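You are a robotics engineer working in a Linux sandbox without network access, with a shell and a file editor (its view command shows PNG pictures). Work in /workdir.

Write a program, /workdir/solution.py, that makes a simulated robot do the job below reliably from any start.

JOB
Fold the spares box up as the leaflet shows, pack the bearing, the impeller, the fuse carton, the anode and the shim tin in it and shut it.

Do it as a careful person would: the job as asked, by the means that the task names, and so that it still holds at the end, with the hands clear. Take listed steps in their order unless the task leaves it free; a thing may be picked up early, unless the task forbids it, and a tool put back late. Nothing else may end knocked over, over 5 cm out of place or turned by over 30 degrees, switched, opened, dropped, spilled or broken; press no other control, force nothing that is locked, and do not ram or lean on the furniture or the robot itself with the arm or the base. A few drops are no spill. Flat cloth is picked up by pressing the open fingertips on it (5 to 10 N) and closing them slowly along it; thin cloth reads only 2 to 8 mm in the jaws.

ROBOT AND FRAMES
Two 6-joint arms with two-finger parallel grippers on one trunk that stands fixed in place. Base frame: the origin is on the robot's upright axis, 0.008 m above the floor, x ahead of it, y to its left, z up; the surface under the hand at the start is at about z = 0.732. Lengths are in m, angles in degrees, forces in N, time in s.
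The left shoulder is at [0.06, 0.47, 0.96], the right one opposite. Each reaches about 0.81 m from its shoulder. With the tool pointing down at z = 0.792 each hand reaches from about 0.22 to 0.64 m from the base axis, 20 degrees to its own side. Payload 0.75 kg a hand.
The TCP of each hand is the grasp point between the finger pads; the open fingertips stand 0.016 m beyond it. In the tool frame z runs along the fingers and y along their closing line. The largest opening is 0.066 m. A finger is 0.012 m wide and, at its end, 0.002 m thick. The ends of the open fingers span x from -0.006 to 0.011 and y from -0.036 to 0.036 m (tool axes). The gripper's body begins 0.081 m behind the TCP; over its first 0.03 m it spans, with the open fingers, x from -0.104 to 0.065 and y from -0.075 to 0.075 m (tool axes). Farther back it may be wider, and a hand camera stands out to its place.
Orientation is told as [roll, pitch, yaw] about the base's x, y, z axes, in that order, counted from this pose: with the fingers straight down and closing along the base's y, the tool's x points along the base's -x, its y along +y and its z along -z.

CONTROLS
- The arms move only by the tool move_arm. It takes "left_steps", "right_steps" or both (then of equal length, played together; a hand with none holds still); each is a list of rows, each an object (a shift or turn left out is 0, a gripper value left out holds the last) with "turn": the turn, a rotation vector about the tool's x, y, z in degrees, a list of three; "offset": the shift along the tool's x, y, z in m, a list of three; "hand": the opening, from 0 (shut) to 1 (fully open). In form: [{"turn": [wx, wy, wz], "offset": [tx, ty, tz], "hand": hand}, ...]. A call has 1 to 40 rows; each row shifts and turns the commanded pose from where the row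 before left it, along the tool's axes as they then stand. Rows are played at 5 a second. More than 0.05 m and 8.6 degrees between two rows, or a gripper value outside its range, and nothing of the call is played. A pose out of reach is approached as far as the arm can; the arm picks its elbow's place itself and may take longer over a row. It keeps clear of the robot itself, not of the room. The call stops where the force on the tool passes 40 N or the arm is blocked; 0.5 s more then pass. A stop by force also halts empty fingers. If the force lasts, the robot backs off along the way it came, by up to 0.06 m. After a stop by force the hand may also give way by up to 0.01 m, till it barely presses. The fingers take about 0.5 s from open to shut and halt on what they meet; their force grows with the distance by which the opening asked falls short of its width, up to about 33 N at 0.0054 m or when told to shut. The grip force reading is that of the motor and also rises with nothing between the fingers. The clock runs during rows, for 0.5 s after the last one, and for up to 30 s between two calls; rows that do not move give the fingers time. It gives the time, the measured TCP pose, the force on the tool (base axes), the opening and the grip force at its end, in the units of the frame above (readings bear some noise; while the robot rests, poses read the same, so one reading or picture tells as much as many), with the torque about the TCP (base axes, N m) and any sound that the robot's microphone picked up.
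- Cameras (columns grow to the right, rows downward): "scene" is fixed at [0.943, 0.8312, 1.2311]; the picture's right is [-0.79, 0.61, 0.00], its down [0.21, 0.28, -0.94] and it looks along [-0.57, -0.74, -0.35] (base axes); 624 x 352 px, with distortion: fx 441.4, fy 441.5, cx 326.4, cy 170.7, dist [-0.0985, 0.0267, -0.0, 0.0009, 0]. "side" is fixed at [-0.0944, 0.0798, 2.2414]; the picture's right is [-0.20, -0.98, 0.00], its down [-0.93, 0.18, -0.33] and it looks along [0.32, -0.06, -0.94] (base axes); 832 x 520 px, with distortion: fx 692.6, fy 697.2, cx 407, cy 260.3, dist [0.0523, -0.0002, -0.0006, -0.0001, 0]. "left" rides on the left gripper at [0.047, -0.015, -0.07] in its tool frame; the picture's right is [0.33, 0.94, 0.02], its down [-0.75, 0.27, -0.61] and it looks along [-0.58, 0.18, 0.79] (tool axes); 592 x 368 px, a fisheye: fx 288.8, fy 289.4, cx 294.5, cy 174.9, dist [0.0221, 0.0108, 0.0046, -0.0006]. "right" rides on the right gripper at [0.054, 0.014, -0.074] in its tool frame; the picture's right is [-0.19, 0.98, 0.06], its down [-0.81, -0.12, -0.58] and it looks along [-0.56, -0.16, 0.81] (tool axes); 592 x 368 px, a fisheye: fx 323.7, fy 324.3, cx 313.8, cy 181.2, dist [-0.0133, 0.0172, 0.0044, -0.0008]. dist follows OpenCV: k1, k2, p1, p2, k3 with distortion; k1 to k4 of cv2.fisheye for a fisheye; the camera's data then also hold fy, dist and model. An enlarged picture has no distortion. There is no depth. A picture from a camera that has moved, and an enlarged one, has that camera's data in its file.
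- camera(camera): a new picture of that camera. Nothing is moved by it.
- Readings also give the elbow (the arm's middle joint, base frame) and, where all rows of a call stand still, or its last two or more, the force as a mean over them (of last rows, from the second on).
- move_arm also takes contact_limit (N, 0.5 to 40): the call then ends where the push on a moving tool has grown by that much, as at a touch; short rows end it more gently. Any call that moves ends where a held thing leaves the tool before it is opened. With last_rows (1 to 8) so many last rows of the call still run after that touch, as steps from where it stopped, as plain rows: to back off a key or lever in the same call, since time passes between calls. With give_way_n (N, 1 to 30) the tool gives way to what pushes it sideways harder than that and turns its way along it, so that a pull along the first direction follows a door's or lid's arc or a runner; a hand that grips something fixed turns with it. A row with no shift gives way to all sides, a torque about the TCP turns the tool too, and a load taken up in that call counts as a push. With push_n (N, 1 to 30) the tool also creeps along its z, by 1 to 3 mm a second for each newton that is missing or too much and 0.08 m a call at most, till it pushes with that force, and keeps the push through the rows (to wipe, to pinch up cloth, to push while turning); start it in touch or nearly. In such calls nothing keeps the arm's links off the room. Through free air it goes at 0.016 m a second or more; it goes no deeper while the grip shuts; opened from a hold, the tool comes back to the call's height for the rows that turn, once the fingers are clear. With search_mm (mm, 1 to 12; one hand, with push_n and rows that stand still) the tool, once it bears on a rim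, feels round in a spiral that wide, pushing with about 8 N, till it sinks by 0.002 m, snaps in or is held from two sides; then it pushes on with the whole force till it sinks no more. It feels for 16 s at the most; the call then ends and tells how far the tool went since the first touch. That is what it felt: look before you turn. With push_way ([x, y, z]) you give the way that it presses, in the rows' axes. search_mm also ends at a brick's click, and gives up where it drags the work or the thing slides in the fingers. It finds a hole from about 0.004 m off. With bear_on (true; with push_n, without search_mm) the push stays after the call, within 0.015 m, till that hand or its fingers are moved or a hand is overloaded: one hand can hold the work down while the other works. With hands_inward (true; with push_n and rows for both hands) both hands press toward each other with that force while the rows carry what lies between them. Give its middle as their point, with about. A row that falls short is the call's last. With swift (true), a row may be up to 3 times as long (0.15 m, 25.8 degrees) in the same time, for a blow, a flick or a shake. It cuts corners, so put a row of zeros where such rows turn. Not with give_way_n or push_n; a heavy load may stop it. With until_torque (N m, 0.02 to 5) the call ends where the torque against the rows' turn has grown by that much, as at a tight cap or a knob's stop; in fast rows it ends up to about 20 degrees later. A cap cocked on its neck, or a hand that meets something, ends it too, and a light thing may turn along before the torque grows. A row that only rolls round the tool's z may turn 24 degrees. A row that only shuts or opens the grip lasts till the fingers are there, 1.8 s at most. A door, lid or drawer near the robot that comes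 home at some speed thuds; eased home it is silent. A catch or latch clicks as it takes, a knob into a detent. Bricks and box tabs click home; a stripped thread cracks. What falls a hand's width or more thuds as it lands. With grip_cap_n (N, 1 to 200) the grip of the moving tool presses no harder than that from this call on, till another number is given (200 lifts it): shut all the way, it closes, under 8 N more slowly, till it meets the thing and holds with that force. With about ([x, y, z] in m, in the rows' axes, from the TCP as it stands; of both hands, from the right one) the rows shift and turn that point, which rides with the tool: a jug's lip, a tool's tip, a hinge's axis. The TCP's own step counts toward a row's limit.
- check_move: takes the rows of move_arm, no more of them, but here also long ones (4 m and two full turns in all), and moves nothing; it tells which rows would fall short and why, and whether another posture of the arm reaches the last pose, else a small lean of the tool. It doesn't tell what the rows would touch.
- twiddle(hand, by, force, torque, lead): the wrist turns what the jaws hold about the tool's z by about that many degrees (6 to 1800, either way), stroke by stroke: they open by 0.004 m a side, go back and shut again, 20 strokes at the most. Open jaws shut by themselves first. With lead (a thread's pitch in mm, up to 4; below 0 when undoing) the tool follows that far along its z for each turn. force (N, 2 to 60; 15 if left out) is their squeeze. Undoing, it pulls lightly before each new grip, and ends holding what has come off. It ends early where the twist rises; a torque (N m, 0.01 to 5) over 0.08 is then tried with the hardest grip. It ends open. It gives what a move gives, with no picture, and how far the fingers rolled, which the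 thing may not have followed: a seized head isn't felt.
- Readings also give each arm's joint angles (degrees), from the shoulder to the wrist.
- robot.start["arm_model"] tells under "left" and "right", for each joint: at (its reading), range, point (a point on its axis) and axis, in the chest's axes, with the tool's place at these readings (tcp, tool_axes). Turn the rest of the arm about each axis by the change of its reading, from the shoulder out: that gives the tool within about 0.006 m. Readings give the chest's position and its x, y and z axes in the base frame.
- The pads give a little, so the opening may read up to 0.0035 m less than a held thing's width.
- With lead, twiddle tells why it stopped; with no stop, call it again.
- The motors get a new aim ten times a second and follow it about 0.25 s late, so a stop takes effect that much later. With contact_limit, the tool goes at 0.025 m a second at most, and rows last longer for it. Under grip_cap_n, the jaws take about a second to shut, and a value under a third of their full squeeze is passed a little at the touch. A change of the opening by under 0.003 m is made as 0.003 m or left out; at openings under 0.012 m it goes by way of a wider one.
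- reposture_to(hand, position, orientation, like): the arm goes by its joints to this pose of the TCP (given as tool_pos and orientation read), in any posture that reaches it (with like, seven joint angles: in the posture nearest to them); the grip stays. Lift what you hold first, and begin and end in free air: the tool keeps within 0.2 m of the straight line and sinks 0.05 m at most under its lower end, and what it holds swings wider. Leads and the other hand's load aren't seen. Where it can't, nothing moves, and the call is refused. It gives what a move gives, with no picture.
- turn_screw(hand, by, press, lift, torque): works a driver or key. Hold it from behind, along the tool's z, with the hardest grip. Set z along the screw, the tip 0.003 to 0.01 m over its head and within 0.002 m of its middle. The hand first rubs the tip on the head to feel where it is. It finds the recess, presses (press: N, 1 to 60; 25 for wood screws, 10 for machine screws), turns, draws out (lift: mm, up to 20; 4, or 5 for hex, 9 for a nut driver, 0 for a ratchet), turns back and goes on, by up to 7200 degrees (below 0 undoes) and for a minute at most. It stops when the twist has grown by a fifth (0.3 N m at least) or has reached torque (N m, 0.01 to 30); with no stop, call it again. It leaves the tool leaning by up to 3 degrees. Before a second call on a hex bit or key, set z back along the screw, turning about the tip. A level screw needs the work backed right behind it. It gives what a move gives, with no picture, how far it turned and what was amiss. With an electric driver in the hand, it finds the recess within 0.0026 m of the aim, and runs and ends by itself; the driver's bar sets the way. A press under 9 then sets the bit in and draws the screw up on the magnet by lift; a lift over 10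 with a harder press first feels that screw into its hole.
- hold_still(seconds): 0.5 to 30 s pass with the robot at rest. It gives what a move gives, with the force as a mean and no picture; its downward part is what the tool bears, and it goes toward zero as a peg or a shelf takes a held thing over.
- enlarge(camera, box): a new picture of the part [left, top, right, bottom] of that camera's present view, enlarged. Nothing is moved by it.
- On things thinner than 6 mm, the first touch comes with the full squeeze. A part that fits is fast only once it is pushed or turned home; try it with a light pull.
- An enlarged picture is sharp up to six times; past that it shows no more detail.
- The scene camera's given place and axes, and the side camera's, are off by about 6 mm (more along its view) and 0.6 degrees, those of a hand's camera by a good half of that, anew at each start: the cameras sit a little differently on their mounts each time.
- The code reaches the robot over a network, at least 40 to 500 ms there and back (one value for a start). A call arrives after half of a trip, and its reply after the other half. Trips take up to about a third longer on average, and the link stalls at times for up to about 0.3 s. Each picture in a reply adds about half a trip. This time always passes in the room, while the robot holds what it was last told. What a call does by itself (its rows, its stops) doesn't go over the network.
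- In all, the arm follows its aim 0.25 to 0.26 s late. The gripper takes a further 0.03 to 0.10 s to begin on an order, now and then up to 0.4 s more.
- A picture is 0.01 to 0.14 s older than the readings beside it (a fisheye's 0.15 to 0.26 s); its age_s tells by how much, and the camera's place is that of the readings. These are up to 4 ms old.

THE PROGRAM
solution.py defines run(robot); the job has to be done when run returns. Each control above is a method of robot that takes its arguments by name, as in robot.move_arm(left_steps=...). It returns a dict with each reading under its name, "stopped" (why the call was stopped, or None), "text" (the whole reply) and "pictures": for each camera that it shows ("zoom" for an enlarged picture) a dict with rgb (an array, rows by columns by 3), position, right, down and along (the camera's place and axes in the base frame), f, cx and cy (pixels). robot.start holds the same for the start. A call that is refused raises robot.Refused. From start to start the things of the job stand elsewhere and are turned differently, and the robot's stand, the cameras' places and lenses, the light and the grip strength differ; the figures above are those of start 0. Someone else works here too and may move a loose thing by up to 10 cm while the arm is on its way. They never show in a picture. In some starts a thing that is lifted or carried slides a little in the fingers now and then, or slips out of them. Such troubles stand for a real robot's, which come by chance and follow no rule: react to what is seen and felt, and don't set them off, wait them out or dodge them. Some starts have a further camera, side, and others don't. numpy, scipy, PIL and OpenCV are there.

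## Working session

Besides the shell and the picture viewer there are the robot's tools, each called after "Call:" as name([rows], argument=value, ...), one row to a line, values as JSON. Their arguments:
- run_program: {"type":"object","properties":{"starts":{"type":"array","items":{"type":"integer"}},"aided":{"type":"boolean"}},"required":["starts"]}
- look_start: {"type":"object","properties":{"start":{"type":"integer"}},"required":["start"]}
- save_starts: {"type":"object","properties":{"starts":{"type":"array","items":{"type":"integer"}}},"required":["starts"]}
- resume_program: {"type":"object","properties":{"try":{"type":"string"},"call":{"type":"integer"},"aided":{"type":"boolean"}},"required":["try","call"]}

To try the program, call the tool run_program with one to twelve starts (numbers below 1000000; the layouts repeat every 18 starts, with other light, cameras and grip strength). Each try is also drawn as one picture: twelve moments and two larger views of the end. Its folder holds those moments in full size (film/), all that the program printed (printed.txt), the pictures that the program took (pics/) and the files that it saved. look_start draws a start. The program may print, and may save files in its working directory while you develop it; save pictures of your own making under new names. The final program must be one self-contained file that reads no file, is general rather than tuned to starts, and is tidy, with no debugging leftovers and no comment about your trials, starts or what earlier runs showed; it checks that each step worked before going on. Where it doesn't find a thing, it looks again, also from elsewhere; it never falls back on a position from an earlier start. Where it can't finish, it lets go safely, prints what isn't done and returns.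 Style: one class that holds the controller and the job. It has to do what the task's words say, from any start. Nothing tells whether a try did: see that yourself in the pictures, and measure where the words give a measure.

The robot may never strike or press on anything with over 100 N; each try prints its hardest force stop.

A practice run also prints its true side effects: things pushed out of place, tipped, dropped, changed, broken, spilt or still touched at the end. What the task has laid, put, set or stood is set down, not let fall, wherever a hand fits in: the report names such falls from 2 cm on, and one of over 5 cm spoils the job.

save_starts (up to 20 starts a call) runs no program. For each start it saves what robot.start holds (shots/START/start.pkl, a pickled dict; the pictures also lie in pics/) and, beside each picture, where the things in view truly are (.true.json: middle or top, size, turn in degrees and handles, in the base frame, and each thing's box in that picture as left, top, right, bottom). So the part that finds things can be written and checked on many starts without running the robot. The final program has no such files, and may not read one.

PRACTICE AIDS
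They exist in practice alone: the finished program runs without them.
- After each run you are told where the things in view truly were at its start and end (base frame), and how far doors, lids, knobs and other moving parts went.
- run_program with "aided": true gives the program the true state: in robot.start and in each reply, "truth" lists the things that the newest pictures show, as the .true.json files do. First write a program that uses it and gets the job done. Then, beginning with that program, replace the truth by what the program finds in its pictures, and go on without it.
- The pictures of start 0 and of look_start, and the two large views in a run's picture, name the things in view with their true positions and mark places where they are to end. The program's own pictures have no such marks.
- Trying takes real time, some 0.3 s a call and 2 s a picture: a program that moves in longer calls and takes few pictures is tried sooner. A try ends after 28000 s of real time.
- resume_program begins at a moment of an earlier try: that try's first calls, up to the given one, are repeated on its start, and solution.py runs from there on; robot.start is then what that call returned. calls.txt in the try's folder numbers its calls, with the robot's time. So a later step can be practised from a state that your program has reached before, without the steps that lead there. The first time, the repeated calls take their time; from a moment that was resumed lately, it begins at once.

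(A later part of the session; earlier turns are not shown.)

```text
truly, parts that move: spares box lid turns from 90 (shut) to 0 (open) degrees: 0 at the start, -2.7 to 92.7 on the way, 92.7 at the end; spares box left lid wing turns from 90 (shut) to 0 (open) degrees: 0 at the start, 0 to 172 on the way, 91.6 at the end; spares box lid flap turns from 90 (shut) to 0 (open) degrees: 0 at the start, -14.9 to 107.1 on the way, 87 at the end; spares box inner wall turns from 90 (shut) to 0 (open) degrees: -0 at the start, -0 to 111 on the way, 89.3 at the end; spares box wall top turns from 90 (shut) to 0 (open) degrees: -0 at the start, -0 to 97.1 on the way, 89.9 at the end; spares box back wall turns from 90 (shut) to 0 (open) degrees: -0 at the start, -0.3 to 90.8 on the way, 87.4 at the end; spares box front wall turns from 90 (shut) to 0 (open) degrees: -0 at the start, -0.1 to 91.5 on the way, 89.4 at the end; spares box right front ear turns from 90 (shut) to 0 (open) degrees: -0 at the start, -2.3 to 172 on the way, 89.6 at the end
The box is packed and shut.

start 109: the program ran to its end; ended at 1662 s after 553 calls; force stops 0; side effects: none; picture: runs/073_start109/film.png
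truly, at the start (base frame, m): spares box middle [0.423, -0.094, 0.742], turned 26.0 degrees; bearing middle [0.55, -0.305, 0.751], turned -23.0 degrees; spares box inside top [0.422, -0.092, 0.743], turned 26.0 degrees; impeller middle [0.7, -0.312, 0.751], turned 121.0 degrees; fuse carton middle [0.514, 0.24, 0.75], turned -125.0 degrees; anode middle [0.668, 0.259, 0.75], turned 123.0 degrees; shim tin middle [0.586, -0.397, 0.751], turned -52.0 degrees; spares box left front ear middle [0.361, -0.243, 0.742], turned to -0.0 degrees (shut 90.0, open 0.0); spares box left side middle [0.314, -0.147, 0.742], turned to 0.0 degrees (shut 90.0, open 0.0); spares box left lid wing middle [0.232, 0.047, 0.742], turned to 0.0 degrees (shut 90.0, open 0.0); spares box lid middle [0.333, 0.093, 0.742], turned to -0.0 degrees (shut 90.0, open 0.0); spares box front wall middle [0.469, -0.19, 0.742], turned to -0.0 degrees (shut 90.0, open 0.0); spares box wall top middle [0.481, -0.215, 0.742], turned to -0.0 degrees (shut 90.0, open 0.0); spares box inner wall middle [0.493, -0.239, 0.742], turned to -0.0 degrees (shut 90.0, open 0.0); spares box left back ear middle [0.268, -0.051, 0.742], turned to 0.0 degrees (shut 90.0, open 0.0); spares box lid flap middle [0.291, 0.18, 0.742], turned to 0.0 degrees (shut 90.0, open 0.0)
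truly, at the end (base frame, m): spares box middle [0.382, -0.029, 0.742], turned 11.0 degrees; bearing middle [0.336, -0.075, 0.754], turned -14.0 degrees; spares box inside top [0.382, -0.028, 0.743], turned 11.0 degrees; impeller middle [0.324, -0.004, 0.754], turned -125.0 degrees; fuse carton middle [0.425, 0.009, 0.753], turned -64.0 degrees; anode middle [0.381, -0.032, 0.753], turned -169.0 degrees; shim tin middle [0.435, -0.052, 0.754], turned -50.0 degrees; spares box left front ear middle [0.331, -0.119, 0.766], turned to 89.6 degrees (shut 90.0, open 0.0); spares box wall top middle [0.397, -0.107, 0.791], turned to 89.3 degrees (shut 90.0, open 0.0); spares box front wall middle [0.398, -0.11, 0.767], turned to 89.4 degrees (shut 90.0, open 0.0); spares box lid flap middle [0.395, -0.098, 0.772], turned to 87.5 degrees (shut 90.0, open 0.0); spares box inner wall middle [0.396, -0.103, 0.767], turned to 89.9 degrees (shut 90.0, open 0.0); spares box left lid wing middle [0.292, -0.043, 0.773], turned to 92.7 degrees (shut 90.0, open 0.0); spares box left side middle [0.287, -0.048, 0.767], turned to 90.2 degrees (shut 90.0, open 0.0); spares box back wall middle [0.366, 0.052, 0.767], turned to 87.5 degrees (shut 90.0, open 0.0)
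truly, parts that move: spares box left front ear turns from 90 (shut) to 0 (open) degrees: -0 at the start, -27.9 to 172 on the way, 89.6 at the end; spares box left side turns from 90 (shut) to 0 (open) degrees: 0 at the start, 0 to 146.9 on the way, 90.2 at the end; spares box left lid wing turns from 90 (shut) to 0 (open) degrees: 0 at the start, -0.5 to 172 on the way, 92.7 at the end; spares box lid turns from 90 (shut) to 0 (open) degrees: -0 at the start, -5.6 to 92 on the way, 92 at the end; spares box front wall turns from 90 (shut) to 0 (open) degrees: -0 at the start, -0.1 to 91.3 on the way, 89.4 at the end; spares box wall top turns from 90 (shut) to 0 (open) degrees: -0 at the start, -0 to 97.2 on the way, 89.3 at the end; spares box inner wall turns from 90 (shut) to 0 (open) degrees: -0 at the start, -1.1 to 111.3 on the way, 89.9 at the end; spares box left back ear turns from 90 (shut) to 0 (open) degrees: 0 at the start, -27.9 to 172 on the way, 90.6 at the end
The box is packed and shut.

start 110: the program ran to its end; ended at 1713 s after 637 calls; force stops 0; side effects: none; picture: runs/073_start110/film.png
truly, at the start (base frame, m): spares box middle [0.394, -0.063, 0.744], turned 30.0 degrees; bearing middle [0.489, 0.363, 0.753], turned 147.0 degrees; spares box inside top [0.393, -0.061, 0.746], turned 30.0 degrees; impeller middle [0.22, 0.459, 0.753], turned 40.0 degrees; fuse carton middle [0.537, -0.313, 0.753], turned -31.0 degrees; anode middle [0.707, -0.218, 0.752], turned -60.0 degrees; shim tin middle [0.672, -0.361, 0.753], turned 136.0 degrees; spares box lid middle [0.291, 0.117, 0.744], turned to 0.0 degrees (shut 90.0, open 0.0); spares box right lid wing middle [0.386, 0.175, 0.744], turned to 0.0 degrees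 (shut 90.0, open 0.0); spares box lid flap middle [0.244, 0.201, 0.744], turned to 0.0 degrees (shut 90.0, open 0.0); spares box back wall middle [0.341, 0.03, 0.744], turned to -0.0 degrees (shut 90.0, open 0.0); spares box right back ear middle [0.447, 0.089, 0.744], turned to 0.0 degrees (shut 90.0, open 0.0); spares box left lid wing middle [0.193, 0.065, 0.744], turned to 0.0 degrees (shut 90.0, open 0.0); spares box left back ear middle [0.236, -0.031, 0.744], turned to 0.0 degrees (shut 90.0, open 0.0); spares box right side middle [0.499, -0.003, 0.744], turned to 0.0 degrees (shut 90.0, open 0.0); spares box left side middle [0.289, -0.123, 0.744], turned to 0.0 degrees (shut 90.0, open 0.0)
truly, at the end (base frame, m): spares box middle [0.433, -0.06, 0.744], turned 8.0 degrees; bearing middle [0.382, -0.032, 0.756], turned -137.0 degrees; spares box inside top [0.433, -0.058, 0.746], turned 8.0 degrees; impeller middle [0.434, -0.062, 0.756], turned -172.0 degrees; fuse carton middle [0.385, -0.1, 0.756], turned -127.0 degrees; anode middle [0.489, -0.087, 0.755], turned -128.0 degrees; shim tin middle [0.478, -0.016, 0.756], turned -112.0 degrees; spares box left front ear middle [0.377, -0.147, 0.769], turned to 89.6 degrees (shut 90.0, open 0.0); spares box wall top middle [0.444, -0.137, 0.793], turned to 89.0 degrees (shut 90.0, open 0.0); spares box front wall middle [0.445, -0.141, 0.769], turned to 89.4 degrees (shut 90.0, open 0.0); spares box inner wall middle [0.444, -0.134, 0.769], turned to 90.2 degrees (shut 90.0, open 0.0); spares box lid flap middle [0.443, -0.129, 0.773], turned to 87.0 degrees (shut 90.0, open 0.0); spares box left side middle [0.337, -0.073, 0.769], turned to 89.2 degrees (shut 90.0, open 0.0); spares box left lid wing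 middle [0.343, -0.068, 0.774], turned to 94.0 degrees (shut 90.0, open 0.0); spares box right front ear middle [0.511, -0.128, 0.769], turned to 89.6 degrees (shut 90.0, open 0.0); spares box lid middle [0.432, -0.052, 0.793], turned to 92.6 degrees (shut 90.0, open 0.0)
truly, parts that move: spares box lid turns from 90 (shut) to 0 (open) degrees: 0 at the start, -3.1 to 92.6 on the way, 92.6 at the end; spares box right lid wing turns from 90 (shut) to 0 (open) degrees: 0 at the start, -0.1 to 172 on the way, 91.7 at the end; spares box lid flap turns from 90 (shut) to 0 (open) degrees: 0 at the start, -18.7 to 107.4 on the way, 87 at the end; spares box back wall turns from 90 (shut) to 0 (open) degrees: -0 at the start, -0.4 to 90.7 on the way, 87.4 at the end; spares box right back ear turns from 90 (shut) to 0 (open) degrees: 0 at the start, -14.2 to 172 on the way, 89.4 at the end; spares box left lid wing turns from 90 (shut) to 0 (open) degrees: 0 at the start, 0 to 172 on the way, 94 at the end; spares box left back ear turns from 90 (shut) to 0 (open) degrees: 0 at the start, -32.5 to 172 on the way, 89.4 at the end; spares box right side turns from 90 (shut) to 0 (open) degrees: 0 at the start, 0 to 141.4 on the way, 90.2 at the end
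The box is packed and shut.

start 111: the program ran to its end; ended at 1948 s after 715 calls; force stops 0; side effects: none; picture: runs/073_start111/film.png
truly, at the start (base frame, m): spares box middle [0.3, -0.286, 0.745], turned -10.0 degrees; bearing middle [0.553, -0.059, 0.754], turned 79.0 degrees; spares box inside top [0.3, -0.285, 0.747], turned -10.0 degrees; impeller middle [0.22, -0.577, 0.754], turned -119.0 degrees; fuse carton middle [0.367, -0.547, 0.754], turned -8.0 degrees; anode middle [0.488, 0.125, 0.753], turned -170.0 degrees; shim tin middle [0.291, -0.638, 0.754], turned 142.0 degrees; leaflet middle [0.546, -0.377, 0.877], turned -98.0 degrees; spares box right front ear middle [0.401, -0.412, 0.745], turned to -0.0 degrees (shut 90.0, open 0.0); spares box wall top middle [0.278, -0.419, 0.745], turned to -0.0 degrees (shut 90.0, open 0.0); spares box inner wall middle [0.273, -0.446, 0.745], turned to -0.0 degrees (shut 90.0, open 0.0); spares box front wall middle [0.282, -0.391, 0.745], turned to -0.0 degrees (shut 90.0, open 0.0); spares box right side middle [0.419, -0.306, 0.745], turned to 0.0 degrees (shut 90.0, open 0.0); spares box lid flap middle [0.35, 0.013, 0.745], turned to 0.0 degrees (shut 90.0, open 0.0); spares box left lid wing middle [0.225, -0.061, 0.745], turned to 0.0 degrees (shut 90.0, open 0.0); spares box lid middle [0.334, -0.082, 0.745], turned to 0.0 degrees (shut 90.0, open 0.0)
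truly, at the end (base frame, m): spares box middle [0.284, 0.031, 0.745], turned 2.0 degrees; bearing middle [0.236, 0.0, 0.757], turned -113.0 degrees; spares box inside top [0.284, 0.033, 0.747], turned 2.0 degrees; impeller middle [0.231, 0.067, 0.757], turned -146.0 degrees; fuse carton middle [0.335, 0.071, 0.757], turned 48.0 degrees; anode middle [0.287, 0.035, 0.756], turned -163.0 degrees; shim tin middle [0.331, -0.001, 0.757], turned 60.0 degrees; leaflet middle [0.547, -0.377, 0.877], turned -98.0 degrees; spares box back wall middle [0.281, 0.114, 0.77], turned to 87.5 degrees (shut 90.0, open 0.0); spares box right back ear middle [0.35, 0.111, 0.769], turned to 89.5 degrees (shut 90.0, open 0.0); spares box left back ear middle [0.213, 0.107, 0.769], turned to 89.5 degrees (shut 90.0, open 0.0); spares box wall top middle [0.286, -0.048, 0.794], turned to 89.4 degrees (shut 90.0, open 0.0); spares box lid middle [0.284, 0.038, 0.793], turned to 93.2 degrees (shut 90.0, open 0.0); spares box front wall middle [0.287, -0.051, 0.77], turned to 89.4 degrees (shut 90.0, open 0.0); spares box inner wall middle [0.286, -0.044, 0.77], turned to 89.8 degrees (shut 90.0, open 0.0); spares box right front ear middle [0.353, -0.045, 0.769], turned to 89.6 degrees (shut 90.0, open 0.0)
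truly, parts that move: spares box right front ear turns from 90 (shut) to 0 (open) degrees: -0 at the start, -17.3 to 172 on the way, 89.6 at the end; spares box wall top turns from 90 (shut) to 0 (open) degrees: -0 at the start, -0 to 97.4 on the way, 89.4 at the end; spares box inner wall turns from 90 (shut) to 0 (open) degrees: -0 at the start, -0.3 to 110.2 on the way, 89.8 at the end; spares box front wall turns from 90 (shut) to 0 (open) degrees: -0 at the start, -2.2 to 91.4 on the way, 89.4 at the end; spares box right side turns from 90 (shut) to 0 (open) degrees: 0 at the start, 0 to 142.6 on the way, 90.8 at the end; spares box lid flap turns from 90 (shut) to 0 (open) degrees: 0 at the start, -16 to 109.1 on the way, 86.5 at the end; spares box left lid wing turns from 90 (shut) to 0 (open) degrees: 0 at the start, -3.2 to 172 on the way, 93.4 at the end; spares box lid turns from 90 (shut) to 0 (open) degrees: 0 at the start, -2.3 to 93.2 on the way, 93.2 at the end
Trouble: the blank is not to be seen
Trouble: stopped in row 17 (right hand): the held thing left the tool; the commanded pose is now the measured one
Trouble: stopped in row 7 (right hand): the held thing left the tool; the commanded pose is now the measured one
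The box is packed and shut.
```

View /workdir/runs/073_start104/film.png

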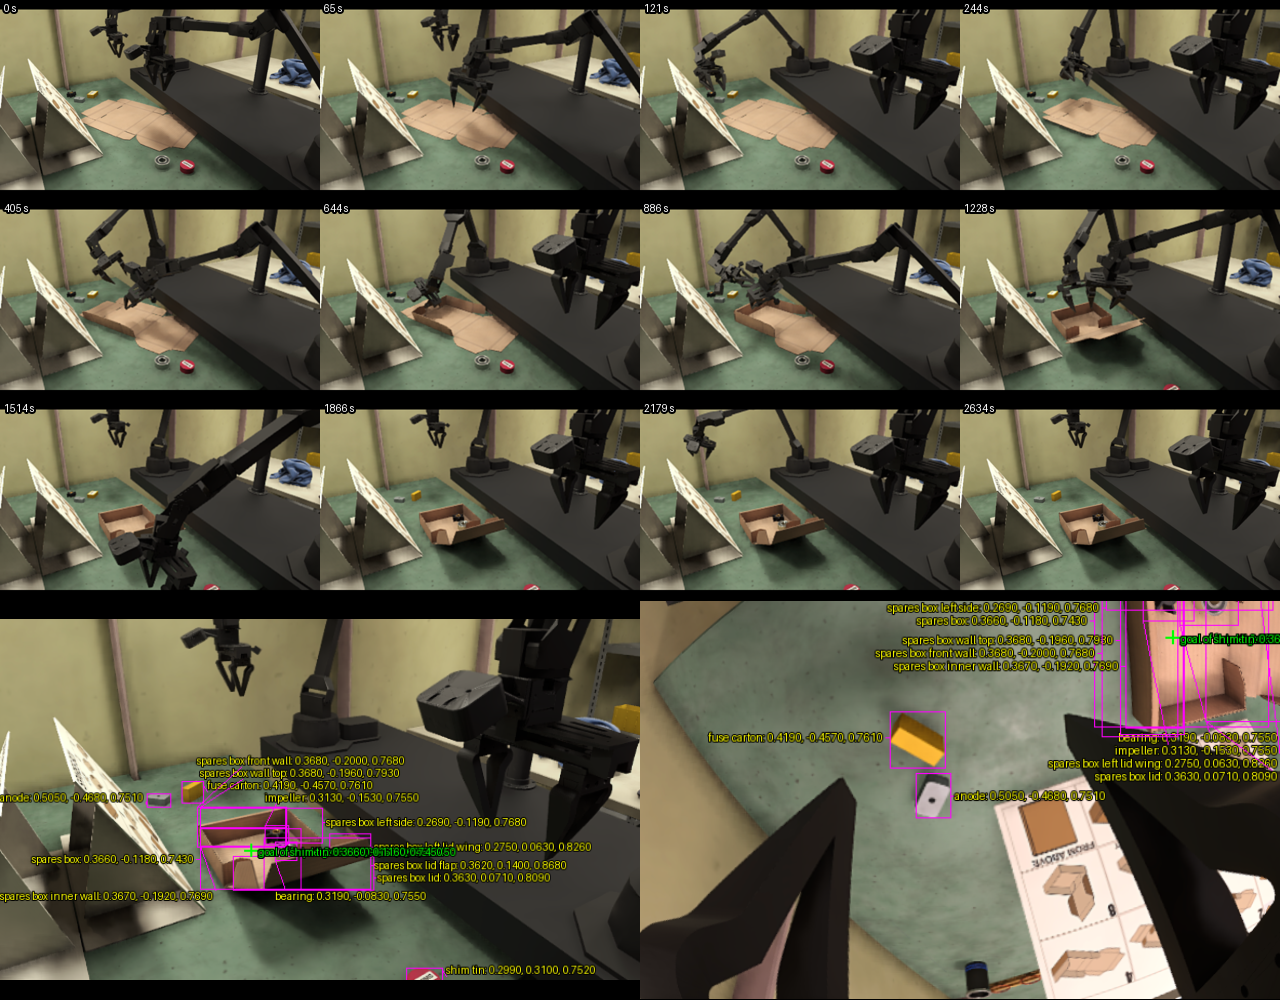

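```bash
cd /workdir && cp solution.py solution_073.py && grep -n "def " src/e_job.py src/d_look.py src/c_see.py | awk -F: '{printf "%s:%s:%s\n",$1,$2,$3}' | sed 's/src\///; s/    def //' | tr '\n' ';' | cut -c1-6000; ls runs/073_start104 runs/073_start104/pics | head -30; ls runs/073_start104/pics | wc -l
```

```text
e_job.py:3:gaps(self, boxes, points=None);e_job.py:10:passing_gaps(self, boxes, points=None);e_job.py:17:overlaps(self, boxes);e_job.py:21:off_leaflet(self, boxes);e_job.py:27:route(self, move);e_job.py:32:stroke_costs(self, boxes, stage);e_job.py:38:place_costs(self, boxes, stage, gap);e_job.py:48:best_place(self, stage, gap);e_job.py:61:set_aside(self, name, box);e_job.py:72:make_room(self, stage, gap=35);e_job.py:91:drag(self, move);e_job.py:103:carry(self, move);e_job.py:122:hold(self, hand, paths, force=22);e_job.py:134:take_wall(self, move=np.eye(4));e_job.py:142:take_sheet(self, hand=LEFT);e_job.py:145:feel_height(self, hand, path, expected);e_job.py:154:load_offset(self, hand, panel, force);e_job.py:159:lift_edge(self, hand, panel, upright, limits);e_job.py:180:prise(self, panel, least);e_job.py:195:fold_side(self, g);e_job.py:216:fold_ear(self, g, hand);e_job.py:234:raise_front_wall(self);e_job.py:248:roll_front_wall(self);e_job.py:268:latch_tabs(self, path, openings);e_job.py:278:seat_tabs(self);e_job.py:286:raise_back_wall(self);e_job.py:311:open_lid(self);e_job.py:314:look_at_lid(self, expected);e_job.py:317:fold_wing(self, g);e_job.py:342:fold_flap(self);e_job.py:358:plan_transfer(self, name, targets);e_job.py:380:hover(self, name, targets);e_job.py:401:transfer(self, name, targets);e_job.py:427:pack(self, name);e_job.py:440:shut(self);e_job.py:453:tip_lid(self);e_job.py:463:tuck_flap(self);e_job.py:484:let_go(self);e_job.py:496:steps(self);e_job.py:498: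    both(task, panels, step, *hand);e_job.py:515:attempt(self, panels, step, *arguments);e_job.py:530:report(self, trouble);e_job.py:533:work(self);e_job.py:542:def run(robot);d_look.py:1:view(self, hand, points, direction, distance);d_look.py:23:fit_box(self, pictures, names, gates);d_look.py:27:    model(x);d_look.py:40:scan_angle(self, pictures, name);d_look.py:58:estimate(self, pictures, expected);d_look.py:73:look(self, hand, expected=None);d_look.py:90:on_top(self, points, margin=0);d_look.py:97:detect(self, picture, name);d_look.py:118:spot(self, pictures, name, expected=None);d_look.py:126:seek(self, names, near, pictures=());c_see.py:3:snap(self, hand);c_see.py:13:camera(self, picture);c_see.py:17:fingers(self, picture);c_see.py:28:tints(picture);c_see.py:33:learn_colours(self, pictures);c_see.py:48:label(self, picture);c_see.py:68:from_above(self, picture, image, points);c_see.py:71:search(self, evidence, template, angles, cell);c_see.py:86:search_blank(self, pictures);c_see.py:87:    evidence(points);c_see.py:90:    template(points);c_see.py:96:locate_camera(self, picture, blanks);c_see.py:106:fingertips(self, pictures);c_see.py:119:calibrate(self, pictures, tips=());c_see.py:124:    misses(x);c_see.py:140:calibration_poses(self, hand, taken, count);c_see.py:162:find_leaflet(self, pictures);c_see.py:164:    evidence(points);c_see.py:173:    template(points);c_see.py:180:find_table(self, pictures);c_see.py:186:find_furniture(self, pictures);c_see.py:192:survey(self);
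runs/073_start104:
calls.txt
film
film.png
pics
printed.txt
solution.py

runs/073_start104/pics:
000_left.json
000_left.png
000_right.json
000_right.png
000_scene.json
000_scene.png
000_side.json
000_side.png
005_left.json
005_left.png
007_left.json
007_left.png
010_left.json
010_left.png
013_left.json
013_left.png
015_right.json
015_right.png
018_right.json
018_right.png
021_right.json
538
```

```bash
cd /workdir && sed -n 88,160p src/d_look.py && sed -n 356,440p src/e_job.py && grep -n -A12 "^SPARES" src/*.py
```

```text
        raise RuntimeError("the box's outline does not match")

    def on_top(self, points, margin=0):
        """Whether points lie over the open part of the top, in front of the leaflet or beside it."""
        x, y, _ = np.moveaxis(apply(inv(self.leaflet), points), -1, 0)
        depth = np.where(np.abs(y) < LEAFLET_SIZE[0] / 2 + 12 + margin, -12, 260)
        (front, right), (_, left) = self.table
        return np.min([x - front, depth - x, y - right, left - y], 0) > margin

    def detect(self, picture, name):
        """The best match for a spare in a picture: its likeness and its place."""
        logs = np.log(cv2.GaussianBlur(picture["rgb"].astype("f4"), (0, 0), .6) + 15)
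        tints = np.dstack([logs[..., 1], logs[..., 0] - logs[..., 1], logs[..., 2] - logs[..., 1]])
        camera = self.camera(picture)
        place, foot = at(*(camera[:2, 3] + 150 * camera[:2, 2]), self.box[2, 3] - 1.5), np.zeros(3)
        for cell, half, angles in ((2.5, 320, range(0, 180, 15)), (1.2, 50, range(-28, 29, 4)), (.7, 44, (-2, 0, 2))):
            offsets = np.arange(-half, half + .1, cell)
            points = apply(place, np.stack(np.broadcast_arrays(offsets, offsets[:, None], SPARE_HEIGHT), -1))
            pixels = project(picture, apply(inv(camera), points)).astype("f4")
            image = cv2.remap(tints, pixels, None, cv2.INTER_LINEAR, borderMode=cv2.BORDER_REPLICATE)
            possible = self.from_above(picture, shrink(picture["clear"], 15), points) * self.on_top(points)
            scores = np.array([likeness(image, name, angle, cell, foot) for angle in angles]) * possible
            index, row, column = np.unravel_index(scores.argmax(), scores.shape)
            place = place @ at(offsets[column], offsets[row]) @ rz(angles[index])
            eye = (inv(place) @ camera)[:3, 3]
            foot = eye * SPARE_HEIGHT / eye[2]
            if scores.max() < .25:
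                break
        return scores.max(), place

    def spot(self, pictures, name, expected=None):
        """Note where a spare is, if one of the pictures shows it; where it is expected, a weaker likeness will do."""
        matches = [self.detect(picture, name) for picture in pictures]
        scores = [score + .17 * (expected is not None and norm((place - expected)[:2, 3]) < 20) for score, place in matches]
        if max(scores) > .62:
            self.spares[name] = matches[np.argmax(scores)][1]
        return max(scores) > .62

    def seek(self, names, near, pictures=()):
        """Look the top over, beginning near a place, till these spares are found."""
        unseen = apply(self.leaflet, list(product(range(-330, 200, 45), range(-540, 560, 45), [SPARE_HEIGHT])))
        unseen, names = unseen[self.on_top(unseen, 15)], list(names)
        while True:
            names = [name for name in names if not (pictures and self.spot(pictures, name))]
            for picture in pictures:
                eye = self.camera(picture)[:3, 3]
                rings = unseen[:, None] + apply(rz(np.arange(0, 360, 45)), [(35, 0, 0)])[:, 0]
                whole = self.from_above(picture, picture["clear"], rings).min(1) > .5
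                unseen = unseen[~whole | (norm((unseen - eye)[:, :2]) > .7 * (eye - unseen)[:, 2])]
            if not names or not len(unseen):
                return not names
            first = unseen[norm(unseen - near[:3, 3]).argmin()]
            hand = LEFT if first[1] > 0 else RIGHT
            homeward = (SHOULDER[hand] - first) * (1, 1, 0)
            direction = unit(homeward) * np.clip(norm(homeward) / 350 - 1.2, 0, .9) + (0, 0, 1)
            self.park(OTHER[hand])
            patch = apply(inv(self.box), unseen[norm(unseen - first) < 125])
            pictures = [self.view(hand, patch, direction @ self.box[:3, :3], 270)]
            unseen = unseen[norm(unseen - first) > 50]

    # ------------------------------------------------------------ packing and shutting

    def plan_transfer(self, name, targets):
        """The merit, hand, width, grasp and last pose with which a spare is best taken to one of these places."""
        (length, width, period, _), place = SPARES[name], self.spares.pop(name)
        above, plans = at(z=np.array([8, 60])), []
        for hand, pitch, span in product(HANDS, PITCHES, {width, length}):
            squares = range(90 * (span > width), 360, period)
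            headings, skews, rolls = np.array(list(product(squares, (0, 8, -8, 16, -16), (0, 8, -8, 16, -16)))).T
            starts = inv(self.box) @ place @ grasp(headings + skews, pitch, rolls)
            if self.joint_room(hand, self.postures(hand, self.box @ starts)).max() < -60 and plans:
                continue
            rooms = self.margins(hand, above @ starts[:, None], self.box, min(span + 26, JAWS), off_box=True)
            rooms = np.interp(rooms, [-500, 2, 12, 25], [-1500, 2, 12, 12.2])
            rooms -= .6 * np.abs(rolls) + .6 * np.abs(skews) * (period > 20)
            nearest_first = np.argsort(norm((self.box @ targets)[:, :3, 3] - SHOULDER[hand]))
            ends = (targets[nearest_first, None] @ grasp(np.arange(0, 360, 15), pitch)).reshape(-1, 4, 4)
            fits = self.margins(hand, above @ ends[:, None], self.box, span + 6, off_box=True)
            fits = np.interp(fits, [-500, -2, 5, 25], [-1500, -3, 7.5, 8]) - 4.5 * (np.arange(len(ends)) // 24)
            merit = rooms.max() + fits.max() - abs(pitch) / 8 - 12 * (span > width)
            plans.append((merit, hand, span, starts[rooms.argmax()], ends[fits.argmax()]))
        self.spares[name] = place
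        return max(plans, key=lambda plan: plan[0])

    def hover(self, name, targets):
        """Bring a hand over a spare, following it if it is moved meanwhile; gives the plan that then holds."""
        period, place = SPARES[name][2], self.box
        for _ in range(5):
            require(name in self.spares or self.seek([name], place), f"the {name} is not to be seen")
            _, hand, span, start, end = self.plan_transfer(name, targets)
            self.park(OTHER[hand])
            self.travel(hand, at(z=12) @ start @ at(z=70))
            place = self.spares.pop(name)
            pictures = [self.label(self.snap(hand))]
            for other, known in self.spares.items():
                if norm((known - place)[:2, 3]) < 180:
                    self.spot(pictures, other, known)
            if self.spot(pictures, name, place):
                shift = inv(place) @ self.spares[name]
                angle = (yaw(shift) + period / 2) % period - period / 2
                if norm(shift[:3, 3]) < 10 and abs(angle) <= 10:
                    own = inv(self.box) @ place
                    return hand, span, own @ at(*shift[:3, 3]) @ rz(angle) @ inv(own) @ start, end
        raise RuntimeError(f"the {name} does not stay in sight")

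    def transfer(self, name, targets):
        """Pick a spare up and set it down at one of these places of the box frame; gives the hand that did it."""
        hand, span, start, end = self.hover(name, targets)
        self.go(hand, at(z=26) @ start, min(span + 26, JAWS), step=20, grip_cap_n=200)
        start = at(*(self.aimed(hand) - self.reached(hand))[:2, 3]) @ start
        self.go(hand, start)
        self.go(hand, at(z=np.clip((start - self.reached(hand))[2, 3], -8, 0)) @ start)
        del self.spares[name]
        try:
            width = self.grip(hand, 0, SPARES[name][3])
            require(span - 16 < width < span + 9, f"the {name} is not in the jaws")
            self.load = name
            self.go(hand, at(z=32) @ start)
            self.travel(hand, at(z=72) @ end, None)
            self.go(hand, [at(z=12) @ end, at(z=-2) @ end])
            require(self.opening(hand) > width - 12, f"the {name} has slipped out")
        except RuntimeError:
            self.let_go()
            self.seek([name], self.box @ self.aimed(hand))
            raise
        self.load = None
        self.grip(hand, self.opening(hand) + 9)
        self.go(hand, [end @ at(z=12), at(z=65) @ end], step=20)
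        self.spares[name] = at(*(self.box @ end @ at(z=7))[:2, 3], self.box[2, 3])
        return hand

    def pack(self, name):
        self.let_go()
        if not self.packed or self.gaps(self.box).min(initial=99) < 45:
            self.make_room("lid", gap=75)
        free = [slot for slot in SLOTS if all(norm((slot - other)[:2, 3]) > 45 for other in self.packed.values())]
        hand = self.transfer(name, np.array(free or [SLOTS[-1]]))
        if not self.spot(self.look(hand), name, self.spares[name]):
            self.seek([name], self.box)
        place = inv(self.box) @ self.spares[name]
        require((np.abs(place[:2, 3]) < (85, 70)).all(), f"the {name} is not in the box")
        self.packed[name] = place
        del self.spares[name]

    def shut(self):
src/a_strokes.py:235:SPARES = {"bearing": (47, 47, 20, 25), "impeller": (52, 52, 60, 10), "fuse carton": (56, 38, 180, 5),
src/a_strokes.py-236-          "anode": (52, 30, 180, 25), "shim tin": (44, 44, 20, 14)}
src/a_strokes.py-237-SPARE_HEIGHT = 20
src/a_strokes.py-238-# Tints as logarithms: brightness, red against green, blue against green.
src/a_strokes.py-239-STEEL, RUBBER, YELLOW, RED, HOLE, GROUND = ((.35, .13, .12), (-.75, .14, .1), (.25, .25, -.55), (-.2, .5, 0),
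src/a_strokes.py-240-                                            (-1.4, .15, -.1), (-.1, .06, -.04))
src/a_strokes.py-241-TINT_WEIGHT = np.array([1, 2.5, 1.5])
src/a_strokes.py-242-# The top faces, as rounded bars (half length, half width, corner radius, direction, tint) painted over each other.
src/a_strokes.py-243-FACES = {"bearing": [(r, r, r, 0, tint) for r, tint in ((23.5, STEEL), (19.5, RUBBER), (13.5, STEEL), (10, RUBBER))],
src/a_strokes.py-244-         "impeller": [*[(26, 2.3, 2, a, RUBBER) for a in (30, 90, 150)],
src/a_strokes.py-245-                      *[(r, r, r, 0, tint) for r, tint in ((15, RUBBER), (9, YELLOW), (5.5, HOLE))]],
src/a_strokes.py-246-         "fuse carton": [(28, 19, 1, 0, YELLOW), (23, 13.5, 1, 0, STEEL)],
src/a_strokes.py-247-         "anode": [(26, 15, 5, 0, STEEL), (4, 4, 4, 0, HOLE)],
```

```bash
cd /workdir && sed -n 28,68p src/c_see.py; awk '{print}' runs/073_start104/calls.txt | cut -c1-150 | sed -n 560,640p
```

```text
    def tints(picture):
        """Smoothed picture, its redness (against green) and its warmth (red against blue)."""
        smooth = cv2.GaussianBlur(picture["rgb"].astype("f4"), (0, 0), .8) + 4
        return smooth, np.log(smooth[..., 0] / smooth[..., 1]), np.log(smooth[..., 0] / smooth[..., 2])

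    def learn_colours(self, pictures):
        """How the top and the card look to a camera: the least and the most red of the tints that fill the work area."""
        samples = []
        for picture in pictures:
            smooth, redness, warmth = self.tints(picture)
            rows, columns = np.nonzero(~self.fingers(picture) & (smooth.max(2) > 50))
            x, y, _ = on_plane(self.camera(picture), rays(picture, np.c_[columns, rows]), self.box[2, 3]).T
            samples.append(np.dstack([redness, warmth])[rows, columns][(x > 230) & (x < 500) & (np.abs(y) < 400)])
        red, warm = np.vstack(samples).T
        top, card = np.percentile(red, [5, 95])
        for _ in range(5):
            share = (red - top) / (card - top)
            top, card = np.median(red[share < .2]), np.median(red[share > .8])
        self.colours[pictures[0]["hand"]] = top, card, np.median(warm[share > .8])

    def label(self, picture):
        """Add masks of card and top to a picture, and two sets of edges: the box's outline and that of its dark, steep panels."""
        smooth, redness, warmth = self.tints(picture)
        top_red, card_red, card_warmth = self.colours[picture["hand"]]
        share, clear = (redness - top_red) / (card_red - top_red), ~self.fingers(picture)
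        card = grow(shrink(clear & (share > .6) & (warmth > .6 * card_warmth) & (smooth[..., 0] > 42), 3), 3)
        _, parts, sizes, _ = cv2.connectedComponentsWithStats(card.astype("u1"))
        card &= sizes[parts, cv2.CC_STAT_AREA] > min(3500, card.sum() / 4)
        top = clear & (share < .3) & (smooth[..., 1] > 30) & (smooth[..., 0] < 240)
        outline = trace(picture, card & ~shrink(card, 3) & grow(shrink(top, 9), 17) & shrink(clear, 9),
                        smooth[..., 0] - .7 * np.exp(top_red) * smooth[..., 1])
        if self.table is not None:
            places = apply(inv(self.leaflet), on_plane(self.camera(picture), outline[:, 0], self.box[2, 3]))
            outline = outline[(places[:, :2] > self.table[0] + (12, 30)).all(1)]
        light = cv2.medianBlur(cv2.morphologyEx(picture["rgb"][..., 1], cv2.MORPH_OPEN, np.ones((5, 5))), 5)
        steps = cv2.Canny((80 * np.log(light / 16 + 1)).astype("u1"), 25, 50, L2gradient=True) > 0
        shades = trace(picture, steps & shrink(grow(card, 5), 13), -light.astype("f4"))
        picture.update(card=card, top=top, clear=clear, edges=(outline, shades))
        return picture

    def from_above(self, picture, image, points):
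560 1669.8 s move_arm
561 1670.1 s camera
562 1675.1 s move_arm
563 1675.4 s camera
564 1679.1 s move_arm
565 1679.4 s camera
566 1681.1 s reposture_to
567 1685.5 s move_arm
568 1685.8 s camera
569 1691.2 s move_arm
570 1691.5 s camera
571 1693.8 s move_arm
572 1694.2 s camera
573 1701.0 s move_arm
574 1701.3 s camera
575 1704.6 s move_arm
576 1705.0 s camera
577 1707.6 s move_arm
578 1708.0 s camera
579 1714.7 s move_arm
580 1716.0 s reposture_to
581 1720.6 s move_arm
582 1720.9 s camera
583 1724.6 s move_arm
584 1724.9 s camera
585 1729.6 s move_arm
586 1729.9 s camera
587 1734.3 s move_arm
588 1734.7 s camera
589 1739.9 s move_arm
590 1740.2 s camera
591 1745.4 s move_arm
592 1745.7 s camera
593 1749.2 s move_arm
594 1749.5 s camera
595 1753.0 s move_arm
596 1753.3 s camera
597 1757.8 s move_arm
598 1758.1 s camera
599 1763.5 s move_arm
600 1763.9 s camera
601 1770.0 s move_arm
602 1770.4 s camera
603 1775.8 s move_arm
604 1776.2 s camera
605 1780.4 s move_arm
606 1780.7 s camera
607 1787.8 s move_arm
608 1788.1 s camera
609 1794.9 s move_arm
610 1795.3 s camera
611 1799.4 s move_arm
612 1799.6 s camera
613 1804.4 s move_arm
614 1808.8 s move_arm
615 1809.1 s camera
616 1812.2 s move_arm
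617 1812.5 s camera
618 1816.1 s move_arm
619 1816.5 s camera
620 1820.5 s move_arm
621 1820.8 s camera
622 1825.6 s move_arm
623 1825.9 s camera
624 1833.8 s move_arm
625 1837.9 s move_arm
626 1838.2 s camera
627 1843.0 s move_arm
628 1847.2 s move_arm
629 1847.6 s camera
630 1852.4 s move_arm
631 1856.8 s move_arm
632 1857.1 s camera
633 1860.1 s move_arm
634 1860.6 s camera
635 1866.2 s move_arm
636 1868.5 s move_arm
637 1868.8 s camera
638 1871.9 s move_arm
639 1877.4 s move_arm
640 1877.7 s camera
```

```bash
cd /workdir && sed -n 515,560p runs/073_start104/calls.txt | tr '\n' ';'; echo; grep -n -A28 "^def likeness" src/*.py | cut -d- -f3- ; sed -n 228,256p src/a_strokes.py; sed -n 484,495p src/e_job.py; ls dev | tr '\n' ' '
```

```text
515 1544.0 s camera;516 1549.7 s move_arm;517 1550.0 s camera;518 1555.2 s move_arm;519 1555.5 s camera;520 1564.2 s move_arm;521 1569.8 s move_arm;522 1570.1 s camera;523 1573.8 s move_arm;524 1575.2 s move_arm;525 1576.2 s move_arm;526 1578.0 s move_arm;527 1579.6 s move_arm;528 1585.5 s move_arm;529 1588.0 s move_arm;530 1589.2 s move_arm;531 1591.1 s move_arm;532 1596.7 s move_arm;533 1597.0 s camera;534 1602.8 s move_arm;535 1603.1 s camera;536 1607.8 s move_arm;537 1608.3 s camera;538 1616.3 s move_arm;539 1616.6 s camera;540 1619.4 s move_arm;541 1620.9 s move_arm;542 1621.9 s move_arm;543 1626.9 s move_arm;544 1628.0 s move_arm;545 1629.8 s move_arm;546 1633.4 s move_arm;547 1633.7 s camera;548 1637.6 s move_arm;549 1637.9 s camera;550 1642.0 s move_arm;551 1642.3 s camera;552 1648.3 s move_arm;553 1648.6 s camera;554 1654.3 s move_arm;555 1654.7 s camera;556 1660.2 s move_arm;557 1660.5 s camera;558 1663.6 s move_arm;559 1663.8 s camera;560 1669.8 s move_arm;
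src/a_strokes.py:253:def likeness(image, name, angle, cell, foot):
    """How well a spare, turned by that angle, matches a map of tints at each of its cells; 1 at best.

    Its darker sides show between its top face and where its foot appears.
    """
    offsets = cell * np.arange(-(42 // cell), 42 // cell + 1)
    points = np.stack(np.broadcast_arrays(offsets, offsets[:, None], 0), -1)
    face, mask = np.zeros(points.shape) + GROUND, np.zeros(points.shape[:2])
    for depth, (length, width, radius, direction, tint) in product(np.linspace(1, 0, 6), FACES[name]):
        half = np.array([length, width]) - radius
        distance = beyond(apply(rz(-angle - direction), points - depth * foot)[..., :2], -half, half) - radius
        face += np.clip(.5 - distance / 3, 0, 1)[..., None] * (tint - face - (.7 * (depth > 0), 0, 0))
        mask = np.maximum(mask, np.clip(3 - distance / 2, 0, 1))
    mask /= mask.sum()
    face = (face - np.tensordot(mask, face, 2)) * TINT_WEIGHT
    image = cv2.GaussianBlur((image * TINT_WEIGHT).astype("f4"), (0, 0), 1 / cell)
    common = sum(cv2.filter2D(image[..., i], -1, mask * face[..., i]) for i in range(3))
    variance = cv2.filter2D((image ** 2).sum(2), -1, mask) - (cv2.filter2D(image, -1, mask) ** 2).sum(2)
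    return 2 * common / (variance + np.sum(mask * (face ** 2).sum(2)))


def grasp(heading, pitch, roll=0):
    """Hand pose in the frame of a spare, whose origin lies under its middle, with x along its length."""
    return at(z=12) @ rz(heading) @ ry(pitch) @ rx(roll) @ at(z=-7 + np.abs(roll) / 2.5)


STAGES = stages()


# ---------------------------------------------------------------- the spares

# Length, width, the least turn that leaves each spare the same to the jaws, and the squeeze (N) that it is held with.
# The impeller is taken by the tips of two vanes, since a finger jams between vanes.
SPARES = {"bearing": (47, 47, 20, 25), "impeller": (52, 52, 60, 10), "fuse carton": (56, 38, 180, 5),
          "anode": (52, 30, 180, 25), "shim tin": (44, 44, 20, 14)}
SPARE_HEIGHT = 20
# Tints as logarithms: brightness, red against green, blue against green.
STEEL, RUBBER, YELLOW, RED, HOLE, GROUND = ((.35, .13, .12), (-.75, .14, .1), (.25, .25, -.55), (-.2, .5, 0),
                                            (-1.4, .15, -.1), (-.1, .06, -.04))
TINT_WEIGHT = np.array([1, 2.5, 1.5])
# The top faces, as rounded bars (half length, half width, corner radius, direction, tint) painted over each other.
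FACES = {"bearing": [(r, r, r, 0, tint) for r, tint in ((23.5, STEEL), (19.5, RUBBER), (13.5, STEEL), (10, RUBBER))],
         "impeller": [*[(26, 2.3, 2, a, RUBBER) for a in (30, 90, 150)],
                      *[(r, r, r, 0, tint) for r, tint in ((15, RUBBER), (9, YELLOW), (5.5, HOLE))]],
         "fuse carton": [(28, 19, 1, 0, YELLOW), (23, 13.5, 1, 0, STEEL)],
         "anode": [(26, 15, 5, 0, STEEL), (4, 4, 4, 0, HOLE)],
         "shim tin": [(22, 22, 22, 0, RED), (17.5, 7.5, 1, 0, STEEL)]}
SLOTS = at([50, -50, 50, -50, 0], [35, 35, -32, -32, 1], 1.5)
PITCHES = np.array([0, 12, -12, 24, -24, 35, -35, 45, -45])


def likeness(image, name, angle, cell, foot):
    """How well a spare, turned by that angle, matches a map of tints at each of its cells; 1 at best.

    Its darker sides show between its top face and where its foot appears.
    def let_go(self):
        """Set down a spare that is held, open both hands and take them out of the box."""
        self.busy, load, self.load = None, self.load, None
        for hand in HANDS:
            self.set_press(hand, 0)
            if load and 15 < self.opening(hand) < 60:
                with suppress(RuntimeError):
                    self.go(hand, at(z=5 - self.aimed(hand)[2, 3]) @ self.aimed(hand), contact_limit=18)
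            if load or self.opening(hand) < 22 or self.reply[hand + "_grip_force"] > 2:
                self.grip(hand, self.opening(hand) + 24)
            self.rise(hand, 75)

__pycache__ blank.png cal1.pkl cal1.py cal2.py cal3.py core.py dry.py dry2 e_.py ed.py fake.py fm.py full.py geo.py grip.py hinge.py id1.py l1.png l2.png lay.py lg lib0.py lk.py lk2.py lk3.py m_scene0.png m_scene1.png m_side0.png m_side1.png map.py mont.py plan.py pr.py pr2.py rect.py reg.py sp.py sp2.py sp3.py st0.pkl st1.pkl st10.pkl st11.pkl st12.pkl st15.pkl st2.pkl st3.pkl st4.pkl st5.pkl st6.pkl st7.pkl st8.pkl st9.pkl t.py tipchk.py top.png top.py vis.py wrap.py 
```

```bash
cd /workdir && python3 -c "
import cv2,numpy as np,glob
fs=[sorted(glob.glob('runs/073_start104/pics/%03d_*.png'%n)) for n in (537,539,547,549)]
print(fs)
ims=[cv2.imread(f[0]) for f in fs]
cv2.imwrite('/tmp/m.png',np.vstack([np.hstack(ims[:2]),np.hstack(ims[2:])]))
"; cat dev/full.py; cat dev/wrap.py | head -120
```

```text
[[], ['runs/073_start104/pics/539_left.png'], [], []]
import sys; sys.path.insert(0,'/workdir/dev')
from wrap import *
def run(robot): drive(Dev(robot))
"""dev subclass: truth logging, checkpoints"""
import sys,pickle,time,traceback; sys.path.insert(0,'/workdir')
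from main import *
import main
from PIL import Image
np.set_printoptions(suppress=True,linewidth=200,precision=1)
TN={'left side':'near side','right side':'far side','left front ear':'near front ear','right front ear':'far front ear','left back ear':'near back ear','right back ear':'far back ear','left lid wing':'near wing','right lid wing':'far wing','lid flap':'flap'}
short=lambda n:''.join(w[0] for w in n.split()) if n not in('far wing','near wing','flap') else {'far wing':'fW','near wing':'nW','flap':'fl'}[n]
class Dev(SparesBox):
    def __init__(s,robot,resume=None):
        super().__init__(robot); s.n=0; s.true={}; s.tt={}; s.cams=robot.start['pictures']
        if resume: s.__dict__.update(pickle.load(open(resume,'rb')))
        s.pics=[]; s.shots=[]; s.t0=time.time(); s.logf=open('log.txt','w'); s.eat(robot.start)
    def log(s,*a): print(*a,file=s.logf,flush=True)
    def eat(s,r):
        s.fresh={}
        for t in r.get('truth') or []:
            s.tt[t['name']]=t
            if 'now' in t: n=t['name'][11:]; s.true[TN.get(n,n)]=s.fresh[TN.get(n,n)]=t['now']
    def err(s):
        t=s.tt.get('spares box')
        if t is None or s.box is None: return ''
        e=apply(inv(s.box),[1000*np.array(t['centre'])])[0]
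        return f"@{e[0]:.0f},{e[1]:.0f},{e[2]:.0f},{t['yaw']-yaw(s.box):.0f}"+(f" tilt{t['tilt']}" if t['tilt'] else '')
    def call(s,name,**kw):
        old=dict(s.true); r=super().call(name,**kw); s.n+=1; s.eat(r)
        if name in('move_arm','reposture_to'):
            h=LEFT if 'left_steps' in kw or kw.get('hand')==LEFT else RIGHT
            fs=[f.name for f in traceback.extract_stack() if f.filename.endswith(('main.py','solution.py')) and f.name not in('call','play','run','attempt','<lambda>','work','go','<genexpr>')]
            extra=[l[:150] for l in r['text'].split('\n') if not l.startswith(('left_','right_','left joints','right joints','time_s','chest','head pan','stops so far')) and l.strip() and 'stopped: None' not in l]
            ch=' '.join(f"{short(k)}{v:.0f}" for k,v in s.fresh.items() if abs(v-old.get(k,0))>=1.5)
            s.log(s.n,h[0],'/'.join(fs[-2:]),s.reached(h)[:3,3].round().astype(int),f"w{s.opening(h):.0f} N{r[h+'_grip_force']:.0f} P{-s.deflection(h)[1]/s.give(h):.0f}" if name=='move_arm' else 'w0 N0 P0',ch,s.err(),*extra)
        return r
    def load_offset(s,*a):
        v=super().load_offset(*a); s.log(f'OFF {v:.0f}'); return v
    def snap(s,h):
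        p=super().snap(h); p.update(n=s.n,true=dict(s.true),tt=dict(s.tt),box=s.box,angles=dict(s.angles)); s.pics.append(p); return p
    def true_box(s):
        P=[];W=[]
        for n,p in(('back wall',(0,81.7)),('front wall',(0,-81.8)),('left side',(-96.6,0)),('right side',(96.6,0))):
            t=s.tt.get('spares box '+n)
            if TN.get(n,n) in s.fresh: P.append(p); W.append(t['pivot'][:2])
        t=s.tt['spares box']; P=np.c_[P+[(0,0)],np.zeros(len(P)+1)]; W=1000*np.array(W+[t['centre'][:2]])
        x=least_squares(lambda x:np.r_[(apply(at(x[0],x[1])@rz(x[2]),P)[:,:2]-W).ravel(),x[2]-t['yaw']],[0,0,0]).x
        return at(x[0],x[1],s.box[2,3])@rz(x[2])
    def sync(s):
        if not s.tt: return
        s.call('hold_still',seconds=.5); s.box=getattr(s,'corr',np.eye(4))@s.true_box(); s.angles.update({k:v for k,v in s.true.items() if k in PANELS})
    def old(s,f):
        d=pickle.load(open(f,'rb')); s.box=d['B'].copy(); s.box[:3,3]*=1000; s.adrift=set(); s.n=d['n']; s.cams=d['cams']
        for h in HANDS:
            for k in('zero','aim','sent'): getattr(s,k)[h]=np.degrees(d[k][h])
            s.way[h]=d['way'][h]; s.trim[h]=np.degrees(d['trim'][h][1]); s.backlash[h]=np.zeros(6)
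    def zoom(s,p=(0,50,40),half=220,cam='scene'):
        c=s.cams[cam]; P=np.array([c['right'],c['down'],c['along']])@(apply(s.box,[p])[0]-1000*np.array(c['position'])); u,v=c['cx']+c['f']*P[0]/P[2],c['cy']+c['f']*P[1]/P[2]; H,W=c['rgb'].shape[:2]; a=half/P[2]*c['f']
        s.show(s.call('enlarge',camera=cam,box=[int(max(0,u-a)),int(max(0,v-a*H/W)),int(min(W,u+a)),int(min(H,v+a*H/W))])['pictures']['zoom']['rgb'])
    def show(s,im):
        s.shots.append(cv2.resize(im,(592,368))); sheet(s.shots,'sheet.png')
    def mark(s,name):
        pickle.dump({k:v for k,v in s.__dict__.items() if k not in('robot','pics','logf','pictures','shots')},open(name+'.pkl','wb'))
        if name=='end': pickle.dump([{k:v for k,v in p.items() if k not in('card','top','clear')} for p in s.pics],open('pics.pkl','wb'))
        s.log('MARK',name,s.n,f"t={s.reply['time_s']:.0f} real={time.time()-s.t0:.0f}")
    def report(s,e): s.log('FAIL',s.i,e); print(s.i,str(e)[:45]); s.zoom()
    def spare(s,n): t=s.tt[n]; return s.corr@at(*1000*np.array(t['centre'][:2]),s.box[2,3]-1.5)@rz(t['yaw'])
    def seek(s,names,*a):
        if s.tt and not hasattr(s,'corr'): s.call('hold_still',seconds=.5); s.corr=s.box@inv(s.true_box())
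        n=len(s.pics); r=super().seek(names,*a); s.log('SEEK',r,len(s.pics)-n,list(s.spares)); return r
    def detect(s,p,n):
        sc,pl=super().detect(p,n)
        if sc>.55 or s.i: s.log(f"DET {n} {sc:.2f}",(inv(s.spare(n))@pl)[:2,3].round() if n in s.tt else '',f"pic{p['n']}")
        return sc,pl
    def estimate(s,P,exp):
        P[0].update(exp=dict(exp),count=len(P)); t=time.time(); q=super().estimate(P,exp); e=to_vector(inv(s.corr@s.true_box())@s.box)[[0,1,5]].round().astype(int) if s.tt else ''
        s.log(f'{s.n} LOOK q{q:.2f} {time.time()-t:.0f}s',e,' '.join(f"{short(n)}{s.angles[n]:.0f}/{s.true.get(n,0):.0f}" for n in PANELS if n in exp or abs(s.angles[n]-s.true.get(n,s.angles[n]))>10)); return q
def drive(s,first=0,last=99):
    try:
        for s.i,(task,*step) in list(enumerate(s.steps()))[first:last]:
            if not s.attempt(*step): print('gave up'); return
            s.mark(f's{s.i}')
        if last>19: s.let_go(); s.park(RIGHT); s.park(LEFT); print('DONE')
    except Exception: s.log(traceback.format_exc()); print(traceback.format_exc()[-200:])
    finally: s.mark('end')
def load(run,k,name):
    """offline: state + pictures"""
    import glob,os
    d=glob.glob(f'/workdir/runs/{run:03d}_start{k}')[0]; s=Dev.__new__(Dev); s.__dict__.update(pickle.load(open(f'{d}/{name}.pkl','rb'))); s.logf=sys.stdout; s.outcomes=[{}]; s.loose=[]; s.__dict__.setdefault('stand',{h:np.eye(4) for h in HANDS})
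    s.pics=pickle.load(open(d+'/pics.pkl','rb')); s.dir=d; s.table=None if run<62 else s.table; s.random=np.random.default_rng(0); s.lenses={h:s.label(next(p for p in s.pics if p['hand']==h)) for h in HANDS if any(p['hand']==h for p in s.pics)}; return s
def overlay(s,p,box=None,angles=None):
    im=p['rgb'].copy(); view=inv(s.camera(p))@(s.box if box is None else box)
    for c in prisms(view,s.angles if angles is None else angles):
        c=c[len(c)//2:]; pts=np.linspace(c,np.roll(c,-1,0),8,axis=1).reshape(-1,3); cv2.polylines(im,[(project(p,pts)*8).astype('i4')],True,(0,0,255),1,cv2.LINE_AA,3)
    if 'edges' in p:
        for e,c in zip(p['edges'],((255,0,0),(0,255,0))):
            for u,v in project(p,e[:,0]).round().astype(int): im[max(v-1,0):v+1,max(u-1,0):u+1]=c
    if s.leaflet is not None:
        c=apply(inv(s.camera(p))@s.leaflet@ry(30),[(0,-210,0),(0,210,0),(0,210,300),(0,-210,300)]); pts=np.linspace(c,np.roll(c,-1,0),20,axis=1).reshape(-1,3); cv2.polylines(im,[(project(p,pts)*8).astype('i4')],True,(255,0,255),1,cv2.LINE_AA,3)
    return im
def sheet(ims,name='/tmp/m.png',n=3,scale=1):
    ims=[cv2.resize(i,None,fx=scale,fy=scale,interpolation=cv2.INTER_AREA) for i in ims]; ims+=[ims[0]*0]*(-len(ims)%n)
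    Image.fromarray(np.vstack([np.hstack(ims[k:k+n]) for k in range(0,len(ims),n)])).save(name)
SURV={0:60,3:60,8:60,9:60,**{k:61 for k in(1,2,4,5,6,7,10,11,12)}}
def surv(k):
    s=load(SURV[k],k,'s0'); s.all=s.pics; s.pics=[p for p in s.pics if p['n']<=s.n]; return s
def why(s,h,paths,o=JAWS,box=None):
    """per variant: worst pose and limiting term"""
    for v in paths:
        q=s.postures(h,(s.box if box is None else box)@v); g,r=balls(h,q,o); c=apply(s.stand[h],g); cm=balls(h,q-s.zero[h],o)[0]; z=c[...,2]-s.box[2,3]; rd=q-s.zero[h]
        T={'plate':beyond(cm,*PLATE)-18-r,'turret':np.maximum(norm((cm-SHOULDER[h])[...,:2])-TURRET[0],cm[...,2]-TURRET[1])-r,'top':np.where(np.arange(len(r))<8,999,z)-r,'scene':s.scene_distance(c)-r,'joint':3*np.minimum(rd-JOINT_LOW,JOINT_HIGH-rd),'other':s.gap_to_other(h,g,r)[:,None]-10,'wrap':150-np.abs(np.diff(q,axis=0))}
        T.update({n:np.maximum(norm(c[...,:2]-p[:2,3])-28,z-21)-r for n,p in s.spares.items()})
        print(' '.join(f"{k}{tuple(int(i) for i in np.unravel_index(a.argmin(),a.shape))}={a.min():.0f}" for k,a in T.items() if a.min()<8) or 'ok',end=' | ')
    print()Traceback (most recent call last):
  File "<string>", line 5, in <module>
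    ims=[cv2.imread(f[0]) for f in fs]
                    ~^^^
IndexError: list index out of range
```

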